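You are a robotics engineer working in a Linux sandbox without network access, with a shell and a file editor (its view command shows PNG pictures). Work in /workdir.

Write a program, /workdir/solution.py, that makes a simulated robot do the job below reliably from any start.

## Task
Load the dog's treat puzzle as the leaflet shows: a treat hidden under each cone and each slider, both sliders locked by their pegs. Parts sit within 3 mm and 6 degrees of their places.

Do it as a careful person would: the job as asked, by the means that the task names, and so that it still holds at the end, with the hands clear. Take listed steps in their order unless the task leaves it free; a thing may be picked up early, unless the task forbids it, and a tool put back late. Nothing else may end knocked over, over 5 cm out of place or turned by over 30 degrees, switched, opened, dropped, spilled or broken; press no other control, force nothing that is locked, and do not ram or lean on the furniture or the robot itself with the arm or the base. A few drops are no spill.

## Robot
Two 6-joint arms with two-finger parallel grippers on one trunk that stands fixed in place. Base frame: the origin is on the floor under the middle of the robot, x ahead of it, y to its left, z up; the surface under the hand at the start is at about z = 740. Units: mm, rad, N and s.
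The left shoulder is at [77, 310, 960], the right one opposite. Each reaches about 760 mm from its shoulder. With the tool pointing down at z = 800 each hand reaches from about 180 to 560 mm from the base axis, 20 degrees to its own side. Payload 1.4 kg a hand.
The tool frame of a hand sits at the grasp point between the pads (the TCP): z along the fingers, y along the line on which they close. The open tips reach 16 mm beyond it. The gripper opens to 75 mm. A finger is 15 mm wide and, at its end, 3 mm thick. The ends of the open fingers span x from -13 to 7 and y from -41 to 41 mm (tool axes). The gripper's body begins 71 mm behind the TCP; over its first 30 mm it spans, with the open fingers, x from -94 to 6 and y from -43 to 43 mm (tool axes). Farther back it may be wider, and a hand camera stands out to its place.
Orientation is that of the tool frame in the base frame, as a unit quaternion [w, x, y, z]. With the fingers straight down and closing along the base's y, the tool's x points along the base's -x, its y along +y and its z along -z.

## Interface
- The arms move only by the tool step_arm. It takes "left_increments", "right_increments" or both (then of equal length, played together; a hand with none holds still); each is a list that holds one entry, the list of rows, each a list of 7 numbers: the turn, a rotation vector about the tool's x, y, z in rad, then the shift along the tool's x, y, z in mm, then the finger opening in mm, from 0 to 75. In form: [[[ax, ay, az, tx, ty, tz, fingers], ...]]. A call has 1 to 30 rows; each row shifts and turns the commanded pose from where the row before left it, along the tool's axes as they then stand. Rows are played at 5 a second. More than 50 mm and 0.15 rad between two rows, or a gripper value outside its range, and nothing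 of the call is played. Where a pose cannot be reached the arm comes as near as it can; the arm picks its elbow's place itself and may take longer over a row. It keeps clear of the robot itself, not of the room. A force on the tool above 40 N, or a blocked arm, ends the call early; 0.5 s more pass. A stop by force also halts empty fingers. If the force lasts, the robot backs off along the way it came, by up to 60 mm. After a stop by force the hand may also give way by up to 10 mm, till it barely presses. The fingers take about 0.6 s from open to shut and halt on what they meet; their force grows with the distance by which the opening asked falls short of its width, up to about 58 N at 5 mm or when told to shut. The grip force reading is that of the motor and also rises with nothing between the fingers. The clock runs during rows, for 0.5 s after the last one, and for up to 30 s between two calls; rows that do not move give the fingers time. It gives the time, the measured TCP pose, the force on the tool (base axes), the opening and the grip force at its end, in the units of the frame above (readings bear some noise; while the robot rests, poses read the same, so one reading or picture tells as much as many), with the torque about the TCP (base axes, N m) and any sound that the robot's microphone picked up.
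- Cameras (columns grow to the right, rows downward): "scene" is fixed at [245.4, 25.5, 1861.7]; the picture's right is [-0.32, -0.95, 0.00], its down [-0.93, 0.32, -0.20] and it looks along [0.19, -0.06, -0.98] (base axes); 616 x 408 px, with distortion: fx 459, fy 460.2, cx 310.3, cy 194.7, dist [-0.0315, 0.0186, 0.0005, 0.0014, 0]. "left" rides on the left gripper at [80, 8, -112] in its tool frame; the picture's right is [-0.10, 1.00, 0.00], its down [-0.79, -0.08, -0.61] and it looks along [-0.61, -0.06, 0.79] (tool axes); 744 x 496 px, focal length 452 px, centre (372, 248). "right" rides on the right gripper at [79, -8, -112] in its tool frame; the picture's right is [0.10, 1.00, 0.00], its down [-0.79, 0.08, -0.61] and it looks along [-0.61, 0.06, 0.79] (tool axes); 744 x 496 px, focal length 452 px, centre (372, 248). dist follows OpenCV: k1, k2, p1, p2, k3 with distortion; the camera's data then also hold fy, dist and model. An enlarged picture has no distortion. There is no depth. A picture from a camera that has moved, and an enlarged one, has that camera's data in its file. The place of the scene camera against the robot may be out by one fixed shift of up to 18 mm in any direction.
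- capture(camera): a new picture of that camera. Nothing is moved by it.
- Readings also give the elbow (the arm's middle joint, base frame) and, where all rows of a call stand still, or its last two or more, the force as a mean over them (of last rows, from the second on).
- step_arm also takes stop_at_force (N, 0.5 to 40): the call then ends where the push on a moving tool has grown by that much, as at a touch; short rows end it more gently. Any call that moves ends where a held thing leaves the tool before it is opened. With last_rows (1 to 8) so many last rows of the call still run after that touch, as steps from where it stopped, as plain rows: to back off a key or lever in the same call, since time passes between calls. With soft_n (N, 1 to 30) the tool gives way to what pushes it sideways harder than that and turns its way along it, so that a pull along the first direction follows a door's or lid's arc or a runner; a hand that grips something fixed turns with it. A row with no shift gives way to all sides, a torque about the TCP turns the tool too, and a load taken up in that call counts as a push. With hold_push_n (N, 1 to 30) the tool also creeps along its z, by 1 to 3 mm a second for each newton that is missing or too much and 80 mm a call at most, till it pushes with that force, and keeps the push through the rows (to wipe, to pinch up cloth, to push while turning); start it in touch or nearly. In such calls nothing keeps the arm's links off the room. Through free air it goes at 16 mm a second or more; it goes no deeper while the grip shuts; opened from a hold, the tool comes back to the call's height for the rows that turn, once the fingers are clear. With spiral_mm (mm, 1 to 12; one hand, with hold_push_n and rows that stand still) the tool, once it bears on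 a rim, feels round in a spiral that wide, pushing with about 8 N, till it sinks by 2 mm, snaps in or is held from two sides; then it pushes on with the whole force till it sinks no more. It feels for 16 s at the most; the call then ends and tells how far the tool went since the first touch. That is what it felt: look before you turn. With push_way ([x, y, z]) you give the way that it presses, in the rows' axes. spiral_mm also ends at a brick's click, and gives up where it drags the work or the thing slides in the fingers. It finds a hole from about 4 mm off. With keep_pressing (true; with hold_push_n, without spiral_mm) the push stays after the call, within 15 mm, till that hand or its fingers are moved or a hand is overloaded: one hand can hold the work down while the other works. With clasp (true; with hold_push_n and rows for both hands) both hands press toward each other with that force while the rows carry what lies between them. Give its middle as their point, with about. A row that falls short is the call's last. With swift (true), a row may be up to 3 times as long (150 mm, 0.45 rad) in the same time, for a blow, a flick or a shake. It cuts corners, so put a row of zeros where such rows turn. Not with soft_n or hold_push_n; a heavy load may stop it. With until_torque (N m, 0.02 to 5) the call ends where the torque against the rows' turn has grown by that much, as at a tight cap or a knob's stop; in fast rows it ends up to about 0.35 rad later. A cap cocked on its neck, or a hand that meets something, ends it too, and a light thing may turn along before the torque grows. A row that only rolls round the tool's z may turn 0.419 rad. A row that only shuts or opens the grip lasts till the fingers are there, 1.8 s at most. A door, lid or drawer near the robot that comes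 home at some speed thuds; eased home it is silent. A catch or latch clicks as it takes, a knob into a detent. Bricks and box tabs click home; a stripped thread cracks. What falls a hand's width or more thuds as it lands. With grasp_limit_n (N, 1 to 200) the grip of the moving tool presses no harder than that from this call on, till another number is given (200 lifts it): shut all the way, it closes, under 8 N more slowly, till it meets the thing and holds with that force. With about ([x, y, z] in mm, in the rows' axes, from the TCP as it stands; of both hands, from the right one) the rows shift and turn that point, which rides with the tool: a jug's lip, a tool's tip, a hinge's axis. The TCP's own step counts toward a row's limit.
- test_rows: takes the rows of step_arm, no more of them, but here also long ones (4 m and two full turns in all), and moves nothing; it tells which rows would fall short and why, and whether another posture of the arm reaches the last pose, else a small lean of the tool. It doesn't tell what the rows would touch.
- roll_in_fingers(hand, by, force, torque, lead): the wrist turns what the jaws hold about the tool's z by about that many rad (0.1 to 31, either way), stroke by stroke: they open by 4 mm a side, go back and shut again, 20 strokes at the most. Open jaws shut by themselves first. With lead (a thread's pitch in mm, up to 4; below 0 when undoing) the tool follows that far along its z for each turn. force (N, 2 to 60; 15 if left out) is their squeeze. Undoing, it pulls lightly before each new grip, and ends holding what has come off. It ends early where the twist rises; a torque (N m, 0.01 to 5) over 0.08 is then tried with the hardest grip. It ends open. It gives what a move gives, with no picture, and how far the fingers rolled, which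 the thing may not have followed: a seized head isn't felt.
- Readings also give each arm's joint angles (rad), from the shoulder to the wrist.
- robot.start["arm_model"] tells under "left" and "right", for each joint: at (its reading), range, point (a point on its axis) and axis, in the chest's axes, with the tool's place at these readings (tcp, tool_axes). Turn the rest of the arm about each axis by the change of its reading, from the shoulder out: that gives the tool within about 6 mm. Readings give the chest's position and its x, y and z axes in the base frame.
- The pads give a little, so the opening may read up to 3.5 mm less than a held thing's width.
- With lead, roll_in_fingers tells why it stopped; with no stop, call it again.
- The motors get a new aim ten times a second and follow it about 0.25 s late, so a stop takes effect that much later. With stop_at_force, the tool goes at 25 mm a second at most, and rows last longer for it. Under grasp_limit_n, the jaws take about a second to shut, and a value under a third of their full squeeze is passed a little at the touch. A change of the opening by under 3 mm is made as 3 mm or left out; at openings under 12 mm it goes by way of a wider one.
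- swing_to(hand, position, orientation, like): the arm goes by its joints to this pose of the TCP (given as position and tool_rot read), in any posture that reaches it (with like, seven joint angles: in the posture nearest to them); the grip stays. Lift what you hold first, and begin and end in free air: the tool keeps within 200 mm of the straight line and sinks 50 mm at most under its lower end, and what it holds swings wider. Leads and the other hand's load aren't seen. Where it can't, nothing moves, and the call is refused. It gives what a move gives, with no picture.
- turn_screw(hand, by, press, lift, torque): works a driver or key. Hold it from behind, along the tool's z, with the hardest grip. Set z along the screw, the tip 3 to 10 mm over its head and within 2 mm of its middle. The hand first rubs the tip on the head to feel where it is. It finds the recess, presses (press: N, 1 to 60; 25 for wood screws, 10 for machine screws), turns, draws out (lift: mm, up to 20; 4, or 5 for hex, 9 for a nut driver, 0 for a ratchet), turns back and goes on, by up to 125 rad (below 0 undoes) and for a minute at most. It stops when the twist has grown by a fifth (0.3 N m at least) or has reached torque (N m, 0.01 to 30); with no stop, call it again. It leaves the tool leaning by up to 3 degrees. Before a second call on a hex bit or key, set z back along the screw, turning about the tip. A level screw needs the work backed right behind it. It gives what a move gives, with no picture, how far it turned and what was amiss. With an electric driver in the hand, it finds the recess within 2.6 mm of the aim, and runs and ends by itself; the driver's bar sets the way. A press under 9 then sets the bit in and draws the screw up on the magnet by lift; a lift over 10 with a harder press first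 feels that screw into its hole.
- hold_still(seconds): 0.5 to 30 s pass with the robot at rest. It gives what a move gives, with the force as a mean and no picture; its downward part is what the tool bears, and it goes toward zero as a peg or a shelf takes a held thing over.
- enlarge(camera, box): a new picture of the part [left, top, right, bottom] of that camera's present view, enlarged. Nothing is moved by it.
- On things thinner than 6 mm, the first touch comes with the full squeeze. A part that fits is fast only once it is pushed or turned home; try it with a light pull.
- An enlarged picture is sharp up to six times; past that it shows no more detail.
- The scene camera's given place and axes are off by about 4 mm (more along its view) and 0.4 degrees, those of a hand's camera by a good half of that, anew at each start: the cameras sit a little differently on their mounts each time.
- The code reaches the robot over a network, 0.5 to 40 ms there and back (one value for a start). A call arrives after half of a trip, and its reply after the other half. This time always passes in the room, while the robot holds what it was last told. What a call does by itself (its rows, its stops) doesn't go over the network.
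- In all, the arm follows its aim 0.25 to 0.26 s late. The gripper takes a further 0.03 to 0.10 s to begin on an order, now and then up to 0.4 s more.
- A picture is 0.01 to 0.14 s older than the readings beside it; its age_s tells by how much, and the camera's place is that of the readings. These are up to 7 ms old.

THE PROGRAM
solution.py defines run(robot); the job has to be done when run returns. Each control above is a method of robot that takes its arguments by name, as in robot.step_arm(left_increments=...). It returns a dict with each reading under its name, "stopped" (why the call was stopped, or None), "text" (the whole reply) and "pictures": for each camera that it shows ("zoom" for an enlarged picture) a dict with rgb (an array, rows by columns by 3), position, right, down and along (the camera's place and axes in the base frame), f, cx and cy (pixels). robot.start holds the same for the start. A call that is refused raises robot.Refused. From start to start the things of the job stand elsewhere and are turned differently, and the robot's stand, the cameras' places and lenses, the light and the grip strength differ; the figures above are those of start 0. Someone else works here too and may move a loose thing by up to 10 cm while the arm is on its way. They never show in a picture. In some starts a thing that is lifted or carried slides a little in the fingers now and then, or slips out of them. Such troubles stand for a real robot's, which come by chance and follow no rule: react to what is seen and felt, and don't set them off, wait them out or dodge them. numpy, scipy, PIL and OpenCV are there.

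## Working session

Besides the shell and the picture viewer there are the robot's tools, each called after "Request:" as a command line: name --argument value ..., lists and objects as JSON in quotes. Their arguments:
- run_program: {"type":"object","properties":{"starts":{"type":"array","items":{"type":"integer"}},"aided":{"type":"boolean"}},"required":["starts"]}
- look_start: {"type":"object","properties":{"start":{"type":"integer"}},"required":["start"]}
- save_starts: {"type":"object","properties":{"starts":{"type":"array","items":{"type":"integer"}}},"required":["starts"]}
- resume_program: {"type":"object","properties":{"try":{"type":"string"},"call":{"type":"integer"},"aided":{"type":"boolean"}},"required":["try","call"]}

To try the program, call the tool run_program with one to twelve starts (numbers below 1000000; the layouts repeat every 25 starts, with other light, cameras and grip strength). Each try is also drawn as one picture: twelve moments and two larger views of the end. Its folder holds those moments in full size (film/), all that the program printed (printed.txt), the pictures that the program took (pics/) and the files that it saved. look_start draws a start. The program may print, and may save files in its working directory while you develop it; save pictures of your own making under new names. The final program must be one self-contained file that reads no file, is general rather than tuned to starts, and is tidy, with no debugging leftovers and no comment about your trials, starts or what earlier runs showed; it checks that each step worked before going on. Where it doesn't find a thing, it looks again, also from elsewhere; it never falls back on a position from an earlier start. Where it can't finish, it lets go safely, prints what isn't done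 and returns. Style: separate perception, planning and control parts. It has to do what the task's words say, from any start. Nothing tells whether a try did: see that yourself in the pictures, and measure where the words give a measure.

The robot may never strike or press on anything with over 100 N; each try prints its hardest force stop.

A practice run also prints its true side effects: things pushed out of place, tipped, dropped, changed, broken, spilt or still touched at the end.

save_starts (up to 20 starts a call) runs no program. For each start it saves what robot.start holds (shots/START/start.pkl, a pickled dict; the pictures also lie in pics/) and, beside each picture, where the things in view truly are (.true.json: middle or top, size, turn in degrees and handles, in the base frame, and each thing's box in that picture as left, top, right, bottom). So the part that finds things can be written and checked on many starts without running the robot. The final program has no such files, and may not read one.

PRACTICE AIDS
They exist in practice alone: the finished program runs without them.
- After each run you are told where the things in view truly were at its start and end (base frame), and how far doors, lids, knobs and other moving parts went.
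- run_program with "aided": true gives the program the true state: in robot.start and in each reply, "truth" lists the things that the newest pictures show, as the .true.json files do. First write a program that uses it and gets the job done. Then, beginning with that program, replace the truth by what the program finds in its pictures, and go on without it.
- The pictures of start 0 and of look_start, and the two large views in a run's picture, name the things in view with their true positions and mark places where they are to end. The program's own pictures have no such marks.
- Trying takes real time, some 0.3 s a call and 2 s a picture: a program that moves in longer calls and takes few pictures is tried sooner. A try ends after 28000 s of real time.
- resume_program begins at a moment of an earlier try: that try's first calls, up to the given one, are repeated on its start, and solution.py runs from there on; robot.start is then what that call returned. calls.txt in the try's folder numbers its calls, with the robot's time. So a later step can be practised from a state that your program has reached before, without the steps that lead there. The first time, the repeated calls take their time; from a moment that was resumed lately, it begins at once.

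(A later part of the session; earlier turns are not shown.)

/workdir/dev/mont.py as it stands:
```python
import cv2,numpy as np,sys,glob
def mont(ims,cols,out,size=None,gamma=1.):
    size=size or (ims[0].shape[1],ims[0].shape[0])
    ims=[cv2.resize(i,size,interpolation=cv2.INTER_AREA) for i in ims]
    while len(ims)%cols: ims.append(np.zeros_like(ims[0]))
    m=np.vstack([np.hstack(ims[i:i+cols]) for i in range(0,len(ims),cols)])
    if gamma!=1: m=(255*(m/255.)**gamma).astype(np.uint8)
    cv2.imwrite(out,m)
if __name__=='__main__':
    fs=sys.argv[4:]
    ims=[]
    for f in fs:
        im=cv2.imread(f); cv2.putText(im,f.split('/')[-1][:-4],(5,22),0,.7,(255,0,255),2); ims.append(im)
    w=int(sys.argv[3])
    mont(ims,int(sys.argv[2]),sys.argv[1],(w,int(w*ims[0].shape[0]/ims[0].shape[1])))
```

View /workdir/runs/011_start0/film.png

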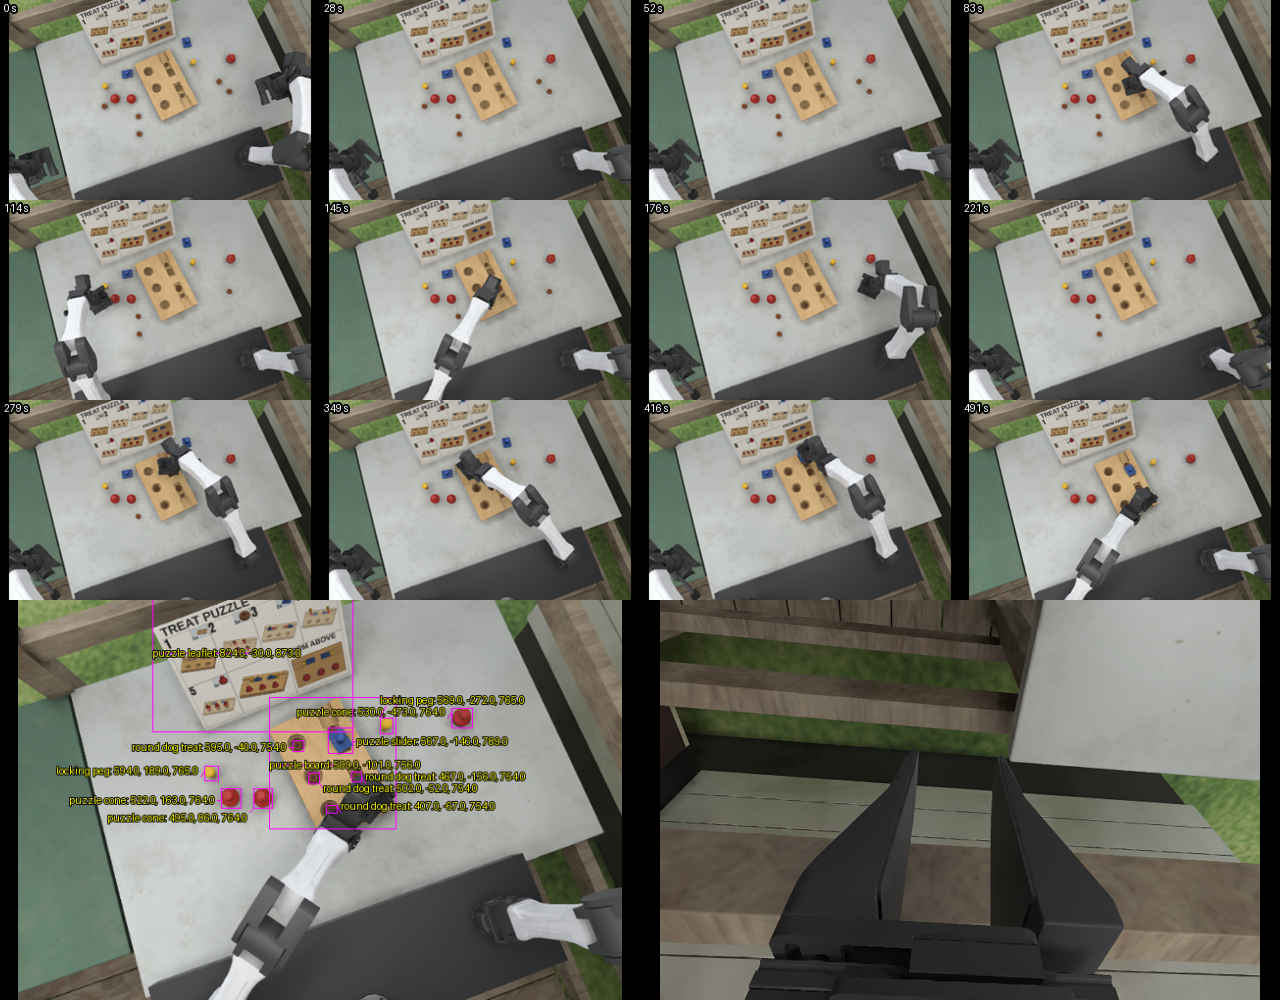

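```bash
cd /workdir/runs/011_start0 && wc log.txt && cut -c1-200 log.txt | head -135
```

```text
  495 10891 59171 log.txt
[1]   step l n=8 t=2  F=[0.  0.2 0.3] w=74.9 g=0.1 | left joints allow a turn about the tool's z of: [2.094, -2.094] lag [-0.01  0.1  -0.  ] q [30.  5. 95. 80. -0. -0.]
[2]   step r n=20 t=7  F=[0.1 0.9 0.1] w=74.9 g=0.1 | right joints allow a turn about the tool's z of: [2.094, -2.094] lag [-0.5 -0.9  0.1] q [-90.   5.  95.  80.   0.  -0.]
[6] SURVEY board [507.78 -87.17] -172.7 [('t', 315, 114), ('t', 400, 94), ('t', 502, 241), ('t', 370, -385), ('t', 437, -355), ('s', 629, 82), ('s', 694, -272), ('p', 594, 205), ('p', 569, -257), ('c'
[6]   TRUTH board [509.0, -101.0, 756.0] -173.0 
[7]   step l n=14 t=11  F=[-0.4  1.  -0.8] w=74.9 g=0.0 | left joints allow a turn about the tool's z of: [2.094, -2.094] lag [-0.7  1.1 -1.4] q [-10.  15. 107.  58.   0.   1.]
[9]  tips [-4.33 -3.23  4.45]
[10]   step l n=19 t=16  F=[-2.   1.3 -0.2] w=74.9 g=0.0 | left joints allow a turn about the tool's z of: [2.094, -2.094] lag [ 0.09  0.1  -0.5 ] q [-41.  47.  60.  73.  -0.  -0.]
[11]  fit board 217/223 [ 2.38  0.14  1.21  1.8  -3.75 -4.07] sd [0.14 0.14 0.07 0.16 0.23 0.22]
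[12]   step l n=12 t=19  F=[0.9 0.2 1.4] w=74.9 g=0.1 | left joints allow a turn about the tool's z of: [1.571, -2.618] lag [-0.92  0.16  0.24] q [-36.  46.  65.  58.   5.  25.]
[13]  fit board 337/344 [ 0.96 -0.4  -0.18 -0.65 -0.75  0.3 ] sd [0.06 0.06 0.05 0.07 0.15 0.12]
[14]   step l n=15 t=23  F=[-0.7  0.4 -0.9] w=74.9 g=0.1 | left joints allow a turn about the tool's z of: [2.443, -1.745] lag [ 0.3   0.3  -1.76] q [-49.  44.  75.  40.  -9. -20.]
[15]  fit board 463/480 [ 0.25 -0.23 -0.27  0.74 -1.34 -0.01] sd [0.06 0.04 0.03 0.09 0.08 0.1 ]
[16]   step l n=23 t=28  F=[-1.8 -1.7 -0.6] w=74.9 g=0.1 | left joints allow a turn about the tool's z of: [2.094, -2.094] lag [1.67 1.97 1.46] q [29.  5. 94. 80.  1.  2.]
[20] SURVEY board [507.8  -87.12] -172.7 [('t', 315, 115), ('t', 399, 94), ('t', 503, 240), ('t', 371, -385), ('t', 437, -356), ('s', 629, 82), ('s', 694, -271), ('p', 593, 205), ('p', 569, -257), ('c
[20]   TRUTH board [509.0, -101.0, 756.0] -173.0 
[21]   step r n=25 t=35  F=[-1.8 -0.4  0.6] w=74.9 g=0.1 | right joints allow a turn about the tool's z of: [2.094, -2.094] lag [ 0.6   0.06 -1.12] q [  9.  14. 107.  58.   0.  -2.]
[23]  tips [1.29 2.1  0.74]
[24]   step r n=12 t=38  F=[-1.6 -0.2 -0.6] w=74.9 g=0.0 | right joints allow a turn about the tool's z of: [2.094, -2.094] lag [ 0.61  1.1  -1.52] q [24. 32. 85. 63. -0. -1.]
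[25]  fit board 369/383 [ 0.63 -0.36  0.06  1.37  0.7   1.55] sd [0.11 0.09 0.04 0.1  0.11 0.14]
[26]   step r n=11 t=41  F=[ 2.   0.3 -0.1] w=74.9 g=0.0 | right joints allow a turn about the tool's z of: [1.745, -2.443] lag [-0.72  1.24 -1.73] q [ 31.  22. 104.  44.   3.  21.]
[27]  fit board 368/370 [-0.08 -0.21 -0.26 -1.27 -0.83  3.6 ] sd [0.08 0.05 0.04 0.11 0.08 0.11]
[28]   step r n=15 t=45  F=[-1.7 -0.5  0.5] w=74.9 g=0.1 | right joints allow a turn about the tool's z of: [2.618, -1.571] lag [-1.55 -0.63 -0.7 ] q [ 14.  21. 110.  28. -11. -27.]
[29]  fit board 477/484 [ 0.5  -0.62 -0.6   0.9   0.67  0.62] sd [0.05 0.04 0.04 0.07 0.12 0.1 ]
[30]   step r n=28 t=52  F=[-0.7  1.3 -1.3] w=74.9 g=0.0 | right joints allow a turn about the tool's z of: [2.094, -2.094] lag [1.31 0.86 0.13] q [-91.   7.  92.  81.  -1.  -2.]
[34] SURVEY board [507.8  -87.13] -172.7 [('t', 315, 115), ('t', 399, 94), ('t', 503, 240), ('t', 371, -385), ('t', 437, -356), ('s', 629, 82), ('s', 694, -271), ('p', 593, 205), ('p', 571, -258), ('c
[34]   TRUTH board [509.0, -101.0, 756.0] -173.0 
[34] TRANSFER ('right', 'treat', array([ 437.03, -356.31,  740.  ]), 'tilt', 10, 'treat under slider 2', np.float64(0.72))
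[34] PICK
[35]   step r n=3 t=55  F=[0.4 0.1 0.3] w=47.9 g=0.1 | right joints allow a turn about the tool's z of: [2.094, -2.094] lag [1.01 0.76 0.63] q [-91.   8.  92.  81.  -1.  -2.]
[36]   step r n=28 t=61  F=[0.3 0.1 0.6] w=47.9 g=0.1 | right joints allow a turn about the tool's z of: [2.269, -1.92] lag [-1.27  0.96  2.22] q [-11.  32. 103.  36.  -3. -11.]
[37]  slide [0.83 0.52 0.95] 0.92
[38]  fit treat 77/122 [-0.39  0.03  0.    0.15  0.31 -0.25] at [ 438.01 -355.47  740.7 ]
[39]   step r n=10 t=64  F=[0.  0.3 0.6] w=47.9 g=0.0 | right joints allow a turn about the tool's z of: [2.269, -1.92] lag [0.16 0.06 1.63] q [-10.  37. 103.  31.  -2. -11.]
[40]  fit treat 65/116 [-0.    0.02 -0.   -0.02  0.26  0.29] at [ 437.99 -355.21  740.99]
[41]   step r n=10 t=66  F=[-0.3  0.   0.5] w=47.9 g=0.1 | right joints allow a turn about the tool's z of: [2.269, -1.92] lag [-0.03  0.55  0.55] q [-10.  40. 103.  28.  -2. -11.]
[42]  fit treat 73/118 [ 0.12  0.03 -0.01  0.08  0.56  0.18] at [ 438.07 -354.65  741.17]
[43]   step r n=3 t=69 {'grasp_limit_n': 6} F=[ 0.8 -0.5 -0.2] w=26.6 g=4.1 | right joints allow a turn about the tool's z of: [2.269, -1.92] lag [-0.23  0.15  0.25] q [-10.  40. 103.  28.  -2. -11.]
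[44]   step r n=8 t=71  F=[ 0.8  0.8 -0.8] w=26.6 g=3.9 | right joints allow a turn about the tool's z of: [2.269, -1.92] lag [-1.06 -1.37 -1.12] q [-10.  37. 102.  32.  -2. -11.]
[45]  fit treat 33/73 [ 0.27  0.46 -0.01 -0.14  0.15  0.19] at [ 436.84 -356.28  765.24]
[45]   held [ 0.69  0.15 20.77] ax [-0.18 -0.01 -0.98] 
[45] PLACE
[46]   step r n=24 t=77  F=[-1.2 -0.8 -0.5] w=26.6 g=3.8 | right joints allow a turn about the tool's z of: [3.316, -0.873] lag [-0.18  0.8  -0.15] q [ 21.  40.  80.  56. -10. -67.]
[47]  fit board 421/433 [ 0.39 -0.11  0.17  0.28  0.36  0.65] sd [0.05 0.04 0.03 0.04 0.08 0.08]
[48]  fit treat 35/73 [-0.04 -0.37  0.01 -0.   -0.04  0.03] at [ 466.35 -142.14  827.88]
[48]   held [ 0.72  0.16 20.74] ax [-0.18  0.   -0.98] on board [47.68 50.76 86.99] axis [ 0.34 -0.48] yaw -100.4
[48] ALIGN
[49]   step r n=15 t=81  F=[0.5 0.6 1.7] w=26.6 g=3.6 | right joints allow a turn about the tool's z of: [3.316, -0.873] lag [0.66 0.21 1.15] q [ 20.  44.  84.  48. -10. -67.]
[50]  fit board 282/290 [ 0.1  -0.03 -0.21  0.27 -1.13  0.41] sd [0.08 0.04 0.03 0.05 0.11 0.08]
[51]  fit treat 37/73 [ 0.12  0.06  0.   -0.01  0.12 -0.1 ] at [ 466.61 -140.98  780.94]
[51]   held [ 0.62  0.17 20.86] ax [-0.18 -0.   -0.98] on board [47.18 48.69 39.76] axis [0.02 0.06] yaw -99.9
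[52]   step r n=6 t=83  F=[1.1 0.2 0.3] w=26.6 g=4.1 | right joints allow a turn about the tool's z of: [3.316, -0.873] lag [-0.94  0.27 -1.05] q [ 20.  44.  85.  48. -10. -67.]
[53]  fit board 257/265 [-0.03  0.03 -0.03  0.57 -0.13  0.18] sd [0.08 0.05 0.04 0.05 0.11 0.08]
[54]  fit treat 37/73 [-0.06  0.07  0.    0.01 -0.01  0.01] at [ 464.93 -142.16  779.13]
[54]   held [ 0.63  0.16 20.85] ax [-0.18 -0.   -0.98] on board [49.54 49.49 37.73] axis [-0.38 -0.07] yaw -99.9
[55]   step r n=6 t=85  F=[-0.7 -0.2 -0.3] w=26.6 g=4.0 | right joints allow a turn about the tool's z of: [3.316, -0.873] lag [ 0.03 -0.13 -0.26] q [ 20.  44.  85.  48. -10. -67.]
[56]  fit board 271/277 [ 0.   -0.05  0.04 -0.26  0.24 -0.11] sd [0.08 0.04 0.04 0.05 0.11 0.08]
[57]  fit treat 41/74 [-0.31 -0.27  0.   -0.   -0.63  0.55] at [ 466.51 -143.24  780.7 ]
[57]   held [ 1.15  0.14 20.19] ax [-0.18  0.   -0.98] on board [47.88 51.   39.44] axis [ 0.05 -0.37] yaw -99.9
[58]   step r n=6 t=87  F=[ 1.5 -0.3  0.2] w=26.6 g=3.4 | right joints allow a turn about the tool's z of: [3.316, -0.873] lag [-0.7  -0.96 -0.15] q [ 20.  44.  85.  48. -10. -67.]
[59]  fit board 263/268 [ 0.04  0.05  0.01 -0.15  0.26  0.23] sd [0.08 0.05 0.04 0.05 0.11 0.08]
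[60]  fit treat 40/73 [ 0.05  0.1  -0.    0.26  0.09  0.01] at [ 465.81 -143.27  780.1 ]
[60]   held [ 1.05 -0.12 20.19] ax [-0.18  0.   -0.98] on board [48.5  51.18 38.62] axis [-0.16 -0.32] yaw -99.9
[61]   step r n=6 t=89  F=[-0.4  0.1 -0.1] w=26.6 g=4.0 | right joints allow a turn about the tool's z of: [3.316, -0.873] lag [-0.43 -0.61 -0.47] q [ 20.  44.  85.  48. -10. -67.]
[62]  fit board 261/268 [-0.01 -0.01  0.08 -0.2   0.53 -0.13] sd [0.08 0.05 0.04 0.05 0.11 0.08]
[63]  fit treat 36/74 [-0.11  0.49 -0.   -0.25  0.12 -0.19] at [ 465.46 -142.65  779.82]
[63]   held [ 0.98  0.14 20.4 ] ax [-0.19 -0.01 -0.98] on board [48.71 51.01 38.45] axis [-0.65 -0.37] yaw -99.9
[63] ALIGN
[64]   step r n=9 t=92  F=[-0.7  0.   0.9] w=26.6 g=3.9 | right joints allow a turn about the tool's z of: [3.316, -0.873] lag [-0.1  -0.17 -0.31] q [ 20.  46.  87.  44. -11. -67.]
[65]  fit board 198/201 [-0.04 -0.04 -0.13  0.18 -0.24 -0.09] sd [0.11 0.05 0.05 0.06 0.14 0.1 ]
[66]  fit treat 34/55 [ 0.55  0.16 -0.    0.    0.76 -0.63] at [ 465.91 -140.94  759.82]
[66]   held [ 0.34  0.18 21.16] ax [-0.18 -0.01 -0.98] on board [48.08 49.3  18.53] axis [-0.26  0.51] yaw -99.9
[66] RELEASE
[67]   step r n=3 t=93  F=[-1.   0.3  3. ] w=32.5 g=0.0 | right joints allow a turn about the tool's z of: [3.316, -0.873] lag [1.9  1.23 0.39] q [ 20.  46.  87.  43. -11. -67.]
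[68]   step r n=9 t=96  F=[ 0.9  0.1 -0.9] w=32.5 g=0.0 | right joints allow a turn about the tool's z of: [3.316, -0.873] lag [-0.55 -0.36 -1.57] q [ 20.  43.  85.  48. -11. -67.]
[69]  fit treat 59/76 [-0.28  0.   -0.    0.17 -0.31  0.28] at [ 466.25 -141.9   749.87]
[71]   step r n=8 t=105  F=[ 0.6  1.5 -0.1] w=32.5 g=0.1 | right joints allow a turn about the tool's z of: [2.094, -2.094] lag [0.41 1.86 1.73] q [-91.   7.  92.  81.  -1.  -2.]
[75] SURVEY board [507.77 -87.14] -172.7 [('t', 315, 115), ('t', 399, 94), ('t', 503, 240), ('t', 371, -385), ('s', 629, 82), ('s', 694, -271), ('p', 593, 205), ('p', 569, -257), ('c', 494, 100), ('c'
[75]   TRUTH board [509.0, -101.0, 756.0] -173.0 treat [48.4 49.5 14. ] t0
[75] TRANSFER ('left', 'treat', array([503.05, 239.82, 740.  ]), 'tilt', 15, 'treat under cone 3', np.float64(0.73))
[75] PICK
[76]   step l n=3 t=108  F=[1.2 0.7 0.2] w=47.9 g=0.1 | left joints allow a turn about the tool's z of: [2.094, -2.094] lag [1.37 2.27 1.16] q [29.  5. 94. 80.  1.  2.]
[78]   step l n=1 t=115  F=[-1.7 -0.5  0.5] w=47.9 g=0.0 | left joints allow a turn about the tool's z of: [0.698, -3.491] lag [-0.76  1.06  0.  ] q [-7. 45. 80. 50. 15. 75.]
[79]  slide [-4.45 -1.63  1.51] 0.92
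[80]  fit treat 64/118 [-0.01  0.1   0.    0.04 -1.6  -2.  ] at [498.64 236.59 739.52]
[81]   step l n=10 t=118  F=[-0.3 -0.4  0.4] w=47.9 g=0.0 | left joints allow a turn about the tool's z of: [0.698, -3.491] lag [ 1.15 -0.24  0.66] q [-9. 47. 83. 44. 15. 74.]
[82]  fit treat 74/119 [ 0.08  0.03 -0.   -0.1  -0.1  -0.21] at [498.54 236.49 739.31]
[83]   step l n=10 t=120  F=[-1.5 -0.4  0.6] w=47.9 g=0.1 | left joints allow a turn about the tool's z of: [0.698, -3.491] lag [1.35 0.08 0.99] q [-9. 50. 83. 42. 15. 74.]
[84]  fit treat 69/122 [ 0.14  0.04 -0.01 -0.18  0.2  -0.  ] at [498.36 236.69 739.31]
[85]   step l n=6 t=122  F=[1.9 0.2 0.1] w=47.9 g=0.0 | left joints allow a turn about the tool's z of: [0.698, -3.491] lag [ 1.11 -0.36  0.4 ] q [-9. 50. 83. 41. 15. 74.]
[86]  fit treat 69/122 [ 0.04 -0.07 -0.01 -0.02 -0.04  0.27] at [498.34 236.65 739.58]
[87]   step l n=3 t=125 {'grasp_limit_n': 6} F=[ 1.5  0.5 -0.3] w=26.6 g=4.3 | left joints allow a turn about the tool's z of: [0.698, -3.491] lag [ 0.81 -0.16  0.5 ] q [-9. 50. 83. 41. 15. 74.]
[88]   step l n=8 t=127  F=[ 0.1  0.  -1.2] w=26.6 g=3.6 | left joints allow a turn about the tool's z of: [0.698, -3.491] lag [ 0.31  0.48 -1.73] q [-9. 47. 82. 45. 15. 74.]
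[89]  fit treat 33/80 [-0.29 -0.2  -0.    0.2  -0.23 -0.35] at [499.67 237.04 762.5 ]
[89]   held [ 2.43  0.15 21.55] ax [-0.25 -0.   -0.97] 
[89] PLACE
[90]   step l n=23 t=133  F=[-0.9  1.9  0.3] w=26.6 g=4.3 | left joints allow a turn about the tool's z of: [2.094, -2.094] lag [1.61 0.11 0.51] q [-46.  53.  56.  55.  -0.   0.]
[91]  fit board 410/418 [-0.54 -0.8   0.2   0.57 -1.37 -0.57] sd [0.06 0.04 0.03 0.08 0.07 0.08]
[92]  fit treat 38/83 [ 0.15 -0.2   0.   -0.19 -0.2  -0.04] at [408.67 -49.7  828.47]
[92]   held [ 2.44 -0.12 21.58] ax [-0.25 -0.01 -0.97] on board [ 93.36 -51.15  88.05] axis [0.3  0.23] yaw -149.9
[92] ALIGN
[93]   step l n=15 t=137  F=[-0.1  0.4  0.8] w=26.6 g=4.4 | left joints allow a turn about the tool's z of: [2.094, -2.094] lag [-0.13  0.43 -0.24] q [-46.  56.  62.  46.   0.   0.]
[94]  fit board 249/266 [-0.15  0.04  0.09 -0.72  0.18  0.31] sd [0.06 0.06 0.03 0.07 0.08 0.06]
[95]  fit treat 37/82 [ 0.28 -0.24  0.    0.35 -0.16 -0.37] at [407.54 -50.82 778.82]
[95]   held [ 2.18 -0.   22.04] ax [-0.25 -0.01 -0.97] on board [ 93.97 -50.1   38.1 ] axis [0.49 0.58] yaw -150.0
[96]   step l n=6 t=139  F=[-0.1  0.3 -0.5] w=26.6 g=3.9 | left joints allow a turn about the tool's z of: [2.094, -2.094] lag [ 0.74  0.99 -2.61] q [-46.  56.  63.  46.   1.   0.]
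[97]  fit board 234/247 [ 0.04 -0.03  0.25  2.03  1.94  0.37] sd [0.06 0.06 0.04 0.07 0.09 0.07]
[98]  fit treat 40/83 [ 0.09  0.11  0.   -0.03  0.04 -0.01] at [407.23 -49.91 777.11]
[98]   held [ 2.23  0.   22.04] ax [-0.26 -0.01 -0.97] on board [ 96.18 -49.83  36.05] axis [-0.1   0.37] yaw -150.2
[99]   step l n=6 t=141  F=[ 0.9 -0.5 -0.1] w=26.6 g=3.9 | left joints allow a turn about the tool's z of: [2.094, -2.094] lag [ 0.2   0.23 -2.48] q [-46.  56.  63.  46.   1.   0.]
[100]  fit board 239/256 [-0.1  -0.03  0.04  0.18  0.08  0.05] sd [0.06 0.06 0.04 0.07 0.09 0.06]
[101]  fit treat 40/83 [-0.3   0.14 -0.   -0.36  0.17  0.42] at [408.21 -49.12 778.02]
[101]   held [ 2.48 -0.12 21.54] ax [-0.25 -0.01 -0.97] on board [ 95.24 -50.42  37.03] axis [-0.17 -0.03] yaw -150.1
[102]   step l n=6 t=143  F=[-1.5  1.2 -0.3] w=26.6 g=4.7 | left joints allow a turn about the tool's z of: [2.094, -2.094] lag [ 0.79 -0.81 -0.28] q [-46.  56.  62.  46.   1.   0.]
[103]  fit board 255/271 [ 0.08  0.01 -0.05 -0.36  0.03 -0.68] sd [0.06 0.06 0.04 0.07 0.08 0.06]
[104]  fit treat 38/82 [-0.24 -0.1   0.    0.31 -0.31 -0.34] at [409.58 -50.67 779.37]
[104]   held [ 2.15 -0.14 21.98] ax [-0.25 -0.01 -0.97] on board [ 93.78 -48.59  38.97] axis [ 0.01 -0.43] yaw -150.1
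[105]   step l n=6 t=145  F=[ 1.   0.5 -0.6] w=26.6 g=3.9 | left joints allow a turn about the tool's z of: [2.094, -2.094] lag [ 0.89 -0.27 -0.61] q [-46.  56.  62.  46.   0.   0.]
[106]  fit board 249/264 [ 0.04  0.05 -0.15 -0.64 -0.76  0.16] sd [0.06 0.06 0.03 0.07 0.08 0.06]
[107]  fit treat 38/83 [ 0.54 -0.14  0.01  0.09  0.12 -0.11] at [409.19 -49.61 778.67]
[107]   held [ 2.18  0.01 22.08] ax [-0.26 -0.01 -0.97] on board [ 93.46 -50.15  38.  ] axis [0.34 0.4 ] yaw -150.1
[107] ALIGN
[108]   step l n=9 t=148  F=[-0.5 -0.3  0.1] w=26.6 g=3.8 | left joints allow a turn about the tool's z of: [2.094, -2.094] lag [1.2  0.44 0.47] q [-46.  57.  65.  43.   1.   0.]
[109]  fit board 162/171 [-0.06 -0.06  0.18  0.63  0.93  0.1 ] sd [0.07 0.08 0.04 0.07 0.1  0.1 ]
[110]  fit treat 38/83 [ 0.15  0.27 -0.   -0.16  0.12  0.13] at [408.83 -49.45 760.75]
[110]   held [ 2.34 -0.01 21.91] ax [-0.26 -0.01 -0.97] on board [ 94.37 -49.87  20.12] axis [-0.05  0.3 ] yaw -150.1
[110] RELEASE
[111]   step l n=3 t=149  F=[ 0.4 -0.2  0.1] w=32.5 g=0.1 | left joints allow a turn about the tool's z of: [2.094, -2.094] lag [1.2  0.44 0.37] q [-46.  57.  64.  43.   1.   0.]
[112]   step l n=9 t=151  F=[ 1.3 -0.8 -0.7] w=32.5 g=0.1 | left joints allow a turn about the tool's z of: [2.094, -2.094] lag [ 0.91  0.38 -2.69] q [-46.  55.  62.  47.   1.   0.]
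[113]  fit treat 62/94 [ 0.65  0.14  0.   -1.01 -3.44  0.7 ] at [407.2  -52.9  749.62]
[114]   step l n=26 t=157  F=[ 0.2 -0.5 -1.6] w=32.5 g=0.0 | left joints allow a turn about the tool's z of: [2.094, -2.094] lag [-0.08 -1.   -2.16] q [28.  4. 96. 79.  1.  2.]
[118] SURVEY board [507.76 -87.14] -172.7 [('t', 315, 115), ('t', 399, 94), ('t', 371, -385), ('s', 629, 82), ('s', 694, -271), ('p', 593, 205), ('p', 571, -258), ('c', 494, 100), ('c', 522, 179), ('c
[118]   TRUTH board [509.0, -101.0, 756.0] -173.0 treat [ 97.1 -46.2  14. ] t0; treat [48.4 49.5 14. ] t0
[118] TRANSFER ('right', 'treat', array([ 370.87, -385.31,  740.  ]), 'tilt', 15, 'treat under cone 2', np.float64(0.74))
[118] PICK
[119]   step r n=3 t=160  F=[ 0.7 -3.2  0.7] w=47.6 g=0.0 | right joints allow a turn about the tool's z of: [2.094, -2.094] lag [0.11 1.86 1.53] q [-91.   8.  92.  81.  -1.  -2.]
```

```bash
cd /workdir/runs/011_start0 && sed -i 's/ | [a-z]* joints allow[^]]*]//' log.txt; grep -E "TRUTH|TRANSFER|SETBACK|RELEASE" -B0 log.txt | cut -c1-220 | tail -22; grep -n -B1 -A3 RELEASE log.txt | cut -c1-170 | sed -n 12,32p;  awk '/TRANSFER.*slider., array/{f=1} f' log.txt | cut -c1-170 | grep -v "fit slider" | head -120
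```

```text
--
[174]   TRUTH board [509.0, -101.0, 756.0] -173.0 treat [ 97.1 -46.2  14. ] t0; treat [48.4 49.5 14. ] t0; treat [  1.  -49.5  14. ] t0
[174] TRANSFER ('right', 'treat', array([315.25, 114.94, 740.  ]), 'tilt', 25, 'treat under slider 1', np.float64(0.93))
--
[223] RELEASE
--
[232]   TRUTH board [509.0, -101.0, 756.0] -173.0 treat [-50.2  50.5  14. ] t0; treat [ 97.1 -46.2  14. ] t0; treat [48.4 49.5 14. ] t0; treat [  1.  -49.5  14. ] t0
[232] TRANSFER ('right', 'treat', array([399.49,  93.53, 740.  ]), 'tilt', 35, 'treat under cone 1', np.float64(1.15))
--
[281] RELEASE
--
[284] SETBACK the treat is not where it should be
--
[290]   TRUTH board [509.0, -101.0, 756.0] -173.0 treat [-92.8 -50.1  14. ] t0; treat [-50.2  50.5  14. ] t0; treat [ 97.1 -46.2  14. ] t0; treat [48.4 49.5 14. ] t0; treat [  1.  -49.5  14. ] t0
[290] TRANSFER ('right', 'slider', array([ 694.31, -271.12,  740.  ]), 'tilt', 45, 'slider 1', np.float64(0.43))
--
[354] RELEASE
--
[362]   TRUTH board [509.0, -101.0, 756.0] -173.0 treat [-92.8 -50.1  14. ] t0; treat [-50.2  50.5  14. ] t0; treat [ 97.1 -46.2  14. ] t0; treat [48.4 49.5 14. ] t0; treat [  1.  -49.5  14. ] t0; slider [-52.1  51.7  49
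[362] TRANSFER ('left', 'slider', array([629.24,  81.53, 740.  ]), 'tilt', 45, 'slider 2', np.float64(0.62))
--
[404] SETBACK the board is not where it should be
--
195-[165]   held [-0.48  0.31 24.72] ax [-0.23 -0.   -0.97] on board [  0.66 -50.61  18.63] axis [-0.12  0.2 ] yaw 150.1
196:[165] RELEASE
197-[166]   step r n=3 t=212  F=[-0.4  0.3  0.1] w=33.6 g=0.2 lag [-1.26  0.47  0.38] q [29. 60. 59. 48. -0.  1.]
198-[167]   step r n=9 t=214  F=[-0.3 -1.1 -1.1] w=33.6 g=0.0 lag [-2.52  0.64 -1.49] q [29. 58. 58. 52. -0.  1.]
199-[168]  fit treat 62/95 [ 0.19 -0.19  0.   -1.42  2.   -0.13] at [502.2  -33.95 751.45]
--
267-[223]   held [ 0.78  0.37 25.81] ax [-0.36 -0.01 -0.93] on board [-44.71  46.11  18.21] axis [-0.16 -0.28] yaw -140.0
268:[223] RELEASE
269-[224]   step r n=3 t=283  F=[-0.4  0.3 -1. ] w=32.5 g=0.1 lag [-2.63  1.4   0.24] q [ 15.  62.  55.  53. -19. -61.]
270-[225]   step r n=9 t=285  F=[ 0.6 -0.7 -1. ] w=32.5 g=0.0 lag [-0.62  0.67 -0.67] q [ 15.  60.  52.  58. -19. -61.]
271-[226]  fit treat 44/58 [ 0.   -0.3  -0.    2.54  0.54  0.16] at [ 565.96 -126.68  751.47]
--
339-[281]   held [ 2.05  0.26 23.03] ax [-0.56  0.   -0.83] on board [-94.74 -52.42  22.52] axis [0.32 0.14] yaw -160.1
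340:[281] RELEASE
341-[282]   step r n=3 t=350  F=[1.  1.4 0. ] w=33.2 g=0.0 lag [-1.58  1.48  0.56] q [26. 61. 63. 22. -2. -2.]
342-[283]   step r n=9 t=353  F=[ 0.2  0.6 -1.5] w=33.2 g=0.0 lag [-1.65  1.03 -1.71] q [26. 58. 61. 26. -2. -2.]
343-[284]  fit treat 22/35 [-0.18  0.22  0.   -2.18  2.25 -0.13] at [596.68 -20.2  753.14]
--
432-[354]   held [10.75  1.59 28.76] ax [-0.74  0.07 -0.67] on board [-60.51  46.73  33.13] axis [ 3.29 -1.01] yaw -1.5
433:[354] RELEASE
[290] TRANSFER ('right', 'slider', array([ 694.31, -271.12,  740.  ]), 'tilt', 45, 'slider 1', np.float64(0.43))
[290] PICK
[291]   step r n=3 t=364  F=[0.3 0.1 0.5] w=42.3 g=0.0 lag [-2.89  2.16  2.43] q [-92.   7.  92.  81.  -1.  -2.]
[293]   step r n=7 t=373  F=[-1.6 -0.4 -0.3] w=42.3 g=0.2 lag [-0.19  2.71  2.26] q [ -2.  55.  73.   9. -11. -12.]
[294]  slide [0.16 2.18 6.19] 0.88
[296]   step r n=10 t=375  F=[-2.2 -0.2  0.2] w=42.3 g=0.1 lag [-1.25  0.96  3.  ] q [ -1.  61.  66.   9. -10. -10.]
[298]   step r n=10 t=378  F=[-2.8  0.   0.7] w=42.3 g=0.0 lag [-1.97  2.19  2.73] q [ -0.  66.  60.  11.  -9. -10.]
[300]   step r n=7 t=380  F=[-2.1  0.   1.5] w=42.3 g=0.1 lag [-2.45  2.58  2.3 ] q [ -0.  66.  59.  11.  -9. -10.]
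[302]   step r n=6 t=382  F=[-2.2  0.   0.8] w=42.3 g=0.0 lag [-1.41  2.44  2.15] q [ -0.  67.  58.  11.  -9. -10.]
[304]   step r n=3 t=384 {'grasp_limit_n': 25} F=[-1.1 -1.   1.2] w=21.0 g=21.1 lag [-3.01  1.14 -0.75] q [-0. 67. 59. 10. -9. -9.]
[305]   step r n=8 t=386  F=[-0.1 -0.4 -0.3] w=21.0 g=21.3 lag [-1.5  2.  -1.4] q [-0. 64. 59. 14. -9. -9.]
[306]   held [12.91  0.37 26.21] ax [-0.7  -0.   -0.71] 
[306] PLACE
[307]   step r n=14 t=390  F=[ 0.6 -0.3 -1. ] w=21.0 g=21.3 lag [-2.55  1.33 -1.56] q [ 13.  51.  69.  17. -10. -10.]
[308]  fit board 113/119 [ 0.12 -0.72  0.01 -2.04 -1.28  0.38] sd [0.1  0.14 0.2  0.22 0.39 0.36]
[309]   held [12.84  0.42 26.32] ax [-0.7  -0.01 -0.72] on board [-127.85   50.17   81.15] axis [-0.67  0.27] yaw 0.6
[309] ALIGN
[310]   step r n=13 t=393  F=[ 0.  -0.5 -0.4] w=21.0 g=21.2 lag [-3.01  1.11  2.04] q [ 14.  55.  70.  12.  -9. -10.]
[311]  fit board 122/140 [-0.13  0.11  0.05 -0.9   1.15 -0.29] sd [0.05 0.1  0.11 0.17 0.2  0.22]
[312]   held [14.21  2.03 26.67] ax [-0.7  -0.03 -0.71] on board [-130.23   48.75   46.22] axis [-0.98  1.16] yaw 0.6
[313]   step r n=6 t=395  F=[0.1 0.2 0.1] w=21.0 g=21.9 lag [-3.21  1.71 -0.08] q [ 14.  55.  71.  11.  -8. -10.]
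[314]  fit board 122/147 [-0.01  0.01 -0.01 -0.4   0.4   0.3 ] sd [0.05 0.1  0.09 0.17 0.21 0.21]
[315]   held [14.12  3.53 26.68] ax [-0.72  0.01 -0.69] on board [-130.65   46.84   44.55] axis [-1.57 -2.72] yaw 2.2
[316]   step r n=6 t=397  F=[ 2.6  0.5 -0.4] w=21.0 g=21.4 lag [-3.65  2.63 -1.98] q [14. 54. 74.  7. -8. -8.]
[317]  fit board 139/158 [ 0.1  -0.12 -0.2   1.2  -1.69  0.51] sd [0.04 0.08 0.09 0.15 0.18 0.17]
[318]   held [13.26  3.53 27.81] ax [-0.72  0.02 -0.69] on board [-131.06   44.37   42.  ] axis [ 0.02 -0.69] yaw -0.8
[319]   step r n=7 t=399  F=[0.5 0.1 0.1] w=21.0 g=21.3 lag [-3.49  2.43 -1.25] q [13. 54. 74.  7. -9. -8.]
[320]  fit board 127/147 [-0.07  0.06 -0.09 -0.23 -0.15 -0.33] sd [0.05 0.09 0.1  0.18 0.21 0.2 ]
[321]   held [12.85  3.42 28.35] ax [-0.72  0.02 -0.7 ] on board [-131.61   47.01   43.99] axis [-0.13 -0.18] yaw -0.8
[322]   step r n=6 t=401  F=[-0.5 -0.8  0.9] w=21.0 g=21.3 lag [-1.74  2.12  0.12] q [ 13.  54.  74.   8. -10.  -8.]
[323]  fit board 121/146 [ 0.03 -0.02 -0.01  0.15  0.16 -0.19] sd [0.05 0.09 0.1  0.18 0.22 0.21]
[324]   held [12.69  3.33 28.47] ax [-0.72  0.02 -0.7 ] on board [-132.59   47.98   45.29] axis [-0.07 -0.2 ] yaw -0.6
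[324] ALIGN
[325]   step r n=8 t=403  F=[-1.5 -0.2  1.4] w=21.0 g=21.1 lag [-3.26  1.24 -0.03] q [ 13.  55.  74.   6. -10.  -8.]
[326]  fit board 133/159 [ 0.05  0.05 -0.02 -0.37  0.57 -0.54] sd [0.05 0.08 0.09 0.15 0.18 0.15]
[327]   held [12.44  3.24 28.84] ax [-0.71  0.02 -0.7 ] on board [-131.51   49.1    35.98] axis [-0.15 -0.19] yaw -0.6
[328]   step r n=6 t=405  F=[ 0.3 -0.2  0.3] w=21.0 g=21.6 lag [-1.77  1.22  1.34] q [ 13.  55.  74.   7. -10.  -9.]
[329]  fit board 134/161 [ 0.12 -0.01  0.12 -0.05 -0.18  0.69] sd [0.05 0.08 0.09 0.15 0.17 0.15]
[330]   held [12.57  3.34 28.75] ax [-0.72  0.02 -0.7 ] on board [-132.14   48.65   36.11] axis [-0.31 -0.24] yaw -0.1
[331]   step r n=6 t=407  F=[ 0.3  0.5 -0.3] w=21.0 g=21.3 lag [-2.38  1.39 -0.09] q [ 13.  55.  74.   7. -10.  -8.]
[332]  fit board 134/152 [-0.12  0.   -0.05 -0.07 -0.39 -0.2 ] sd [0.05 0.08 0.09 0.15 0.18 0.16]
[333]   held [12.45  3.26 28.84] ax [-0.71  0.02 -0.7 ] on board [-131.96   48.04   35.48] axis [-0.14 -0.05] yaw -0.2
[334]   step r n=6 t=409  F=[-0.9 -0.9 -0.5] w=21.0 g=21.0 lag [-2.6   1.09 -0.68] q [ 13.  55.  74.   7. -10.  -9.]
[335]  fit board 135/163 [ 0.03 -0.05  0.07  0.43 -0.11  0.25] sd [0.05 0.07 0.09 0.15 0.18 0.14]
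[336]   held [12.57  3.24 28.62] ax [-0.72  0.02 -0.7 ] on board [-130.77   48.79   34.47] axis [-0.41 -0.15] yaw -0.1
[337]   step r n=6 t=411  F=[-0.3 -0.5 -0.5] w=21.0 g=21.2 lag [-2.36  0.96  0.47] q [ 13.  55.  74.   7. -10.  -9.]
[338]  fit board 132/158 [ 0.   -0.02  0.01 -0.26  0.01 -0.38] sd [0.05 0.08 0.09 0.15 0.18 0.16]
[339]   held [12.74  3.11 28.24] ax [-0.72  0.02 -0.69] on board [-131.56   49.18   36.36] axis [-0.64 -0.1 ] yaw 0.6
[340]   step r n=11 t=414  F=[-2.3 -1.1  5.5] w=21.0 g=20.8 lag [3.68 3.21 8.2 ] q [ 13.  56.  75.   3. -10.  -8.]
[341]   held [11.6   3.1  29.35] ax [-0.73  0.03 -0.69] on board [-140.06   46.55   29.52] axis [ 0.81 -0.53] yaw -0.1
[342]   step r n=8 t=416  F=[0.5 0.5 4.6] w=21.0 g=22.2 lag [5.98 3.01 7.62] q [ 13.  56.  76.   1. -10.  -8.]
[343]   step r n=13 t=419  F=[1.7 0.1 1.5] w=21.0 g=21.6 lag [7.21 3.22 8.06] q [ 13.  51.  85.  -4. -10.  -8.]
[344]  fit board 146/175 [-0.02  0.16  0.17 -1.71  1.27 -0.1 ] sd [0.04 0.05 0.08 0.13 0.15 0.1 ]
[345]   held [10.75  2.23 29.16] ax [-0.73  0.04 -0.69] on board [-123.16   50.08   32.11] axis [ 2.79 -0.35] yaw -1.9
[346]   step r n=14 t=423  F=[2.2 0.6 2.5] w=21.0 g=21.5 lag [8.56 2.19 8.78] q [ 13.  47.  92.  -8. -12.  -9.]
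[347]  fit board 139/175 [-0.    0.1  -0.02 -0.93  0.1  -0.16] sd [0.05 0.06 0.07 0.15 0.15 0.1 ]
[348]   held [10.74  2.12 29.24] ax [-0.73  0.04 -0.69] on board [-102.15   49.22   32.06] axis [ 2.81 -0.41] yaw -0.3
[349]   step r n=14 t=426  F=[1.6 0.3 1.8] w=21.0 g=22.3 lag [8.49 1.91 9.02] q [ 13.  44. 100. -11. -12.  -9.]
[350]  fit board 131/177 [ 0.06  0.04  0.07 -0.23 -0.24 -0.02] sd [0.05 0.05 0.06 0.13 0.11 0.09]
[351]   held [11.1   1.75 28.5 ] ax [-0.74  0.06 -0.67] on board [-79.    49.66  32.27] axis [ 1.81 -1.87] yaw -1.5
[352]   step r n=14 t=430  F=[1.9 1.  2.4] w=21.0 g=21.6 lag [9.56 3.57 9.68] q [ 13.  41. 107. -16. -14.  -9.]
[353]  fit board 159/213 [-0.12  0.1  -0.08 -0.53 -1.06 -0.35] sd [0.05 0.05 0.06 0.15 0.13 0.06]
[354]   held [10.75  1.59 28.76] ax [-0.74  0.07 -0.67] on board [-60.51  46.73  33.13] axis [ 3.29 -1.01] yaw -1.5
[354] RELEASE
[355]   step r n=3 t=432  F=[0.2 0.8 2. ] w=31.8 g=0.1 lag [5.06 2.47 5.78] q [ 13.  41. 107. -16. -14.  -9.]
[356]   step r n=9 t=434  F=[-0.5  0.3 -1.2] w=31.8 g=0.1 lag [-1.6   1.55 -0.97] q [ 13.  37. 106. -10. -14.  -9.]
[358]   step r n=30 t=440  F=[-0.7 -0.3  1. ] w=31.8 g=0.0 lag [-0.49  1.66  1.83] q [-91.   7.  92.  81.  -1.  -2.]
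[362] SURVEY board [507.82 -87.16] -172.7 [('s', 629, 82), ('p', 593, 205), ('p', 571, -258), ('c', 494, 100), ('c', 522, 179), ('c', 531, -459)] filled 6
[362]   TRUTH board [509.0, -101.0, 756.0] -173.0 treat [-92.8 -50.1  14. ] t0; treat [-50.2  50.5  14. ] t0; treat [ 97.1 -46.2  14. ] t0; treat [48.4 49.5 14. ] t0; tre
[362] TRANSFER ('left', 'slider', array([629.24,  81.53, 740.  ]), 'tilt', 45, 'slider 2', np.float64(0.62))
[362] PICK
[363]   step l n=3 t=443  F=[-0.4 -0.6 -0.5] w=41.6 g=0.0 lag [-0.08 -0.8  -1.76] q [28.  4. 96. 79.  1.  2.]
[365]   step l n=1 t=450  F=[-0.9  1.4 -0.6] w=41.6 g=0.1 lag [-0.19 -0.63  0.92] q [-30.  57.  65.  21. -28. -31.]
[366]  slide [ 0.04 -1.09 -1.22] 0.93
[368]   step l n=10 t=453  F=[-1.7  1.   0.9] w=41.6 g=0.0 lag [0.72 1.23 0.68] q [-28.  62.  63.  18. -26. -27.]
[370]   step l n=10 t=456  F=[-2.6  2.1 -0.1] w=41.6 g=0.2 lag [ 0.98 -0.48  2.34] q [-27.  66.  58.  18. -25. -26.]
[372]   step l n=6 t=458  F=[-3.   1.2  1.4] w=41.6 g=0.0 lag [ 0.03 -0.78  1.32] q [-27.  67.  57.  17. -25. -26.]
[374]   step l n=6 t=460  F=[ 2.2 -0.6 -0.1] w=41.6 g=0.0 lag [-1.16  1.04 -1.75] q [-27.  66.  59.  16. -25. -26.]
[376]   step l n=3 t=462 {'grasp_limit_n': 25} F=[ 0.2  0.1 -0.1] w=21.0 g=22.1 lag [-0.26  0.54 -0.25] q [-27.  66.  58.  16. -25. -25.]
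[377]   step l n=8 t=464  F=[-0.5 -0.7 -0.4] w=21.0 g=21.6 lag [ 0.68  0.26 -3.38] q [-27.  65.  57.  20. -25. -25.]
[378]   held [16.58 -0.06 23.56] ax [-0.71 -0.01 -0.7 ] 
[378] PLACE
[379]   step l n=26 t=470  F=[-0.6  1.3 -0.2] w=21.0 g=22.4 lag [ 1.32  1.44 -0.75] q [-54.  41.  86.   8.   8.  10.]
[380]  fit board 118/126 [-2.99 -1.89  2.81 -3.7   4.45 -0.37] sd [0.18 0.31 0.51 0.58 0.51 0.4 ]
[381]   held [16.49 -0.02 23.66] ax [-0.71 -0.   -0.71] on board [132.9   47.74  86.9 ] axis [0.31 0.2 ] yaw -180.0
[381] ALIGN
[382]   step l n=14 t=473  F=[-0.6  0.  -0.1] w=21.0 g=22.0 lag [ 0.92  1.44 -1.18] q [-54.  46.  88.   1.   8.  10.]
[383]  fit board 127/141 [-0.21 -0.03  0.15 -0.36  1.1  -0.08] sd [0.12 0.1  0.17 0.14 0.25 0.19]
[384]   held [16.31 -0.02 23.92] ax [-0.71 -0.01 -0.71] on board [132.72  49.83  43.68] axis [0.07 0.5 ] yaw 179.9
[384] ALIGN
[385]   step l n=7 t=476  F=[-0.9  0.2  1. ] w=21.0 g=22.0 lag [ 1.67  1.3  -0.96] q [-53.  47.  89.  -1.   8.  10.]
[386]  fit board 116/143 [ 0.02 -0.05  0.12  0.69  1.09  0.23] sd [0.1  0.09 0.18 0.17 0.3  0.19]
[387]   held [16.    0.13 24.55] ax [-0.71 -0.   -0.71] on board [132.72  49.91  34.22] axis [-0.15  0.43] yaw 179.6
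[388]   step l n=6 t=477  F=[ 1.7 -1.2 -0.9] w=21.0 g=22.1 lag [-0.39  1.85 -3.38] q [-54.  47.  90.  -2.   8.  10.]
[389]  fit board 107/132 [-0.06 -0.13  0.02 -1.47 -2.05  0.83] sd [0.08 0.08 0.12 0.15 0.3  0.16]
[390]   held [15.79  0.05 25.03] ax [-0.71 -0.   -0.71] on board [132.28  46.41  31.37] axis [0.01 0.48] yaw -179.6
[391]   step l n=7 t=480  F=[-0.4  0.8 -0.4] w=21.0 g=22.3 lag [ 1.18  1.97 -2.98] q [-54.  47.  89.  -2.   8.  10.]
[392]  fit board 103/128 [-0.1   0.07 -0.1   0.17 -0.33 -0.6 ] sd [0.1  0.08 0.17 0.17 0.31 0.18]
[393]   held [15.89  0.04 24.9 ] ax [-0.71 -0.   -0.7 ] on board [132.72  47.81  32.91] axis [-0.03  0.81] yaw -180.0
[394]   step l n=6 t=481  F=[ 1.6 -0.8  0. ] w=21.0 g=21.7 lag [ 0.79  2.18 -2.6 ] q [-54.  47.  90.  -3.   8.  10.]
[395]  fit board 101/128 [0.02 0.04 0.02 0.19 0.6  0.07] sd [0.1  0.08 0.15 0.17 0.32 0.18]
[396]   held [15.84  0.02 25.01] ax [-0.71 -0.   -0.7 ] on board [133.23  48.31  32.75] axis [0.09 0.31] yaw -179.8
[397]   step l n=6 t=483  F=[ 0.9 -1.9 -0.1] w=21.0 g=22.0 lag [ 0.92  2.05 -2.77] q [-54.  47.  90.  -3.   8.  10.]
[398]  fit board 104/126 [ 0.08 -0.03  0.06  0.54  0.8   0.1 ] sd [0.11 0.08 0.16 0.17 0.33 0.18]
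[399]   held [15.92  0.06 24.83] ax [-0.71 -0.   -0.7 ] on board [133.48  48.23  32.87] axis [-0.03  0.29] yaw -180.0
[400]   step l n=10 t=486  F=[-1.2  1.2  2.7] w=20.6 g=21.1 lag [ 4.93 -3.95  6.73] q [-54.  48.  90.  -5.   8.  10.]
[401]   held [15.67 -0.02 25.52] ax [-0.72 -0.   -0.69] on board [129.1   55.97  27.4 ] axis [ 0.44 -0.45] yaw 179.8
[402]   step l n=8 t=488  F=[ 1.5 -1.9  2.3] w=20.6 g=21.4 lag [ 5.07 -4.95  5.37] q [-54.  47.  92.  -9.   8.  10.]
[403]   step l n=10 t=491  F=[-4.6  0.4  3.4] w=20.6 g=21.4 lag [-5.19 -8.32  4.49] q [-52.  49.  88.  -5.  12.  10.]
[404]  fit board 21/134 [ 0.05 -0.14 -0.05  0.24  0.26  0.08] sd [0.29 0.18 0.32 1.27 0.9  0.41]
[404] SETBACK the board is not where it should be
```

```bash
cd /workdir/runs/011_start0/d && python3 ../../../dev/mont.py /tmp/m.png 3 640 0306_slider.jpg 0312_slider.jpg 0315_slider.jpg 0311_board.jpg 0326_board.jpg 0327_slider.jpg 0386_board.jpg 0399_slider.jpg 0404_board.jpg
```

```text
(no output)
```

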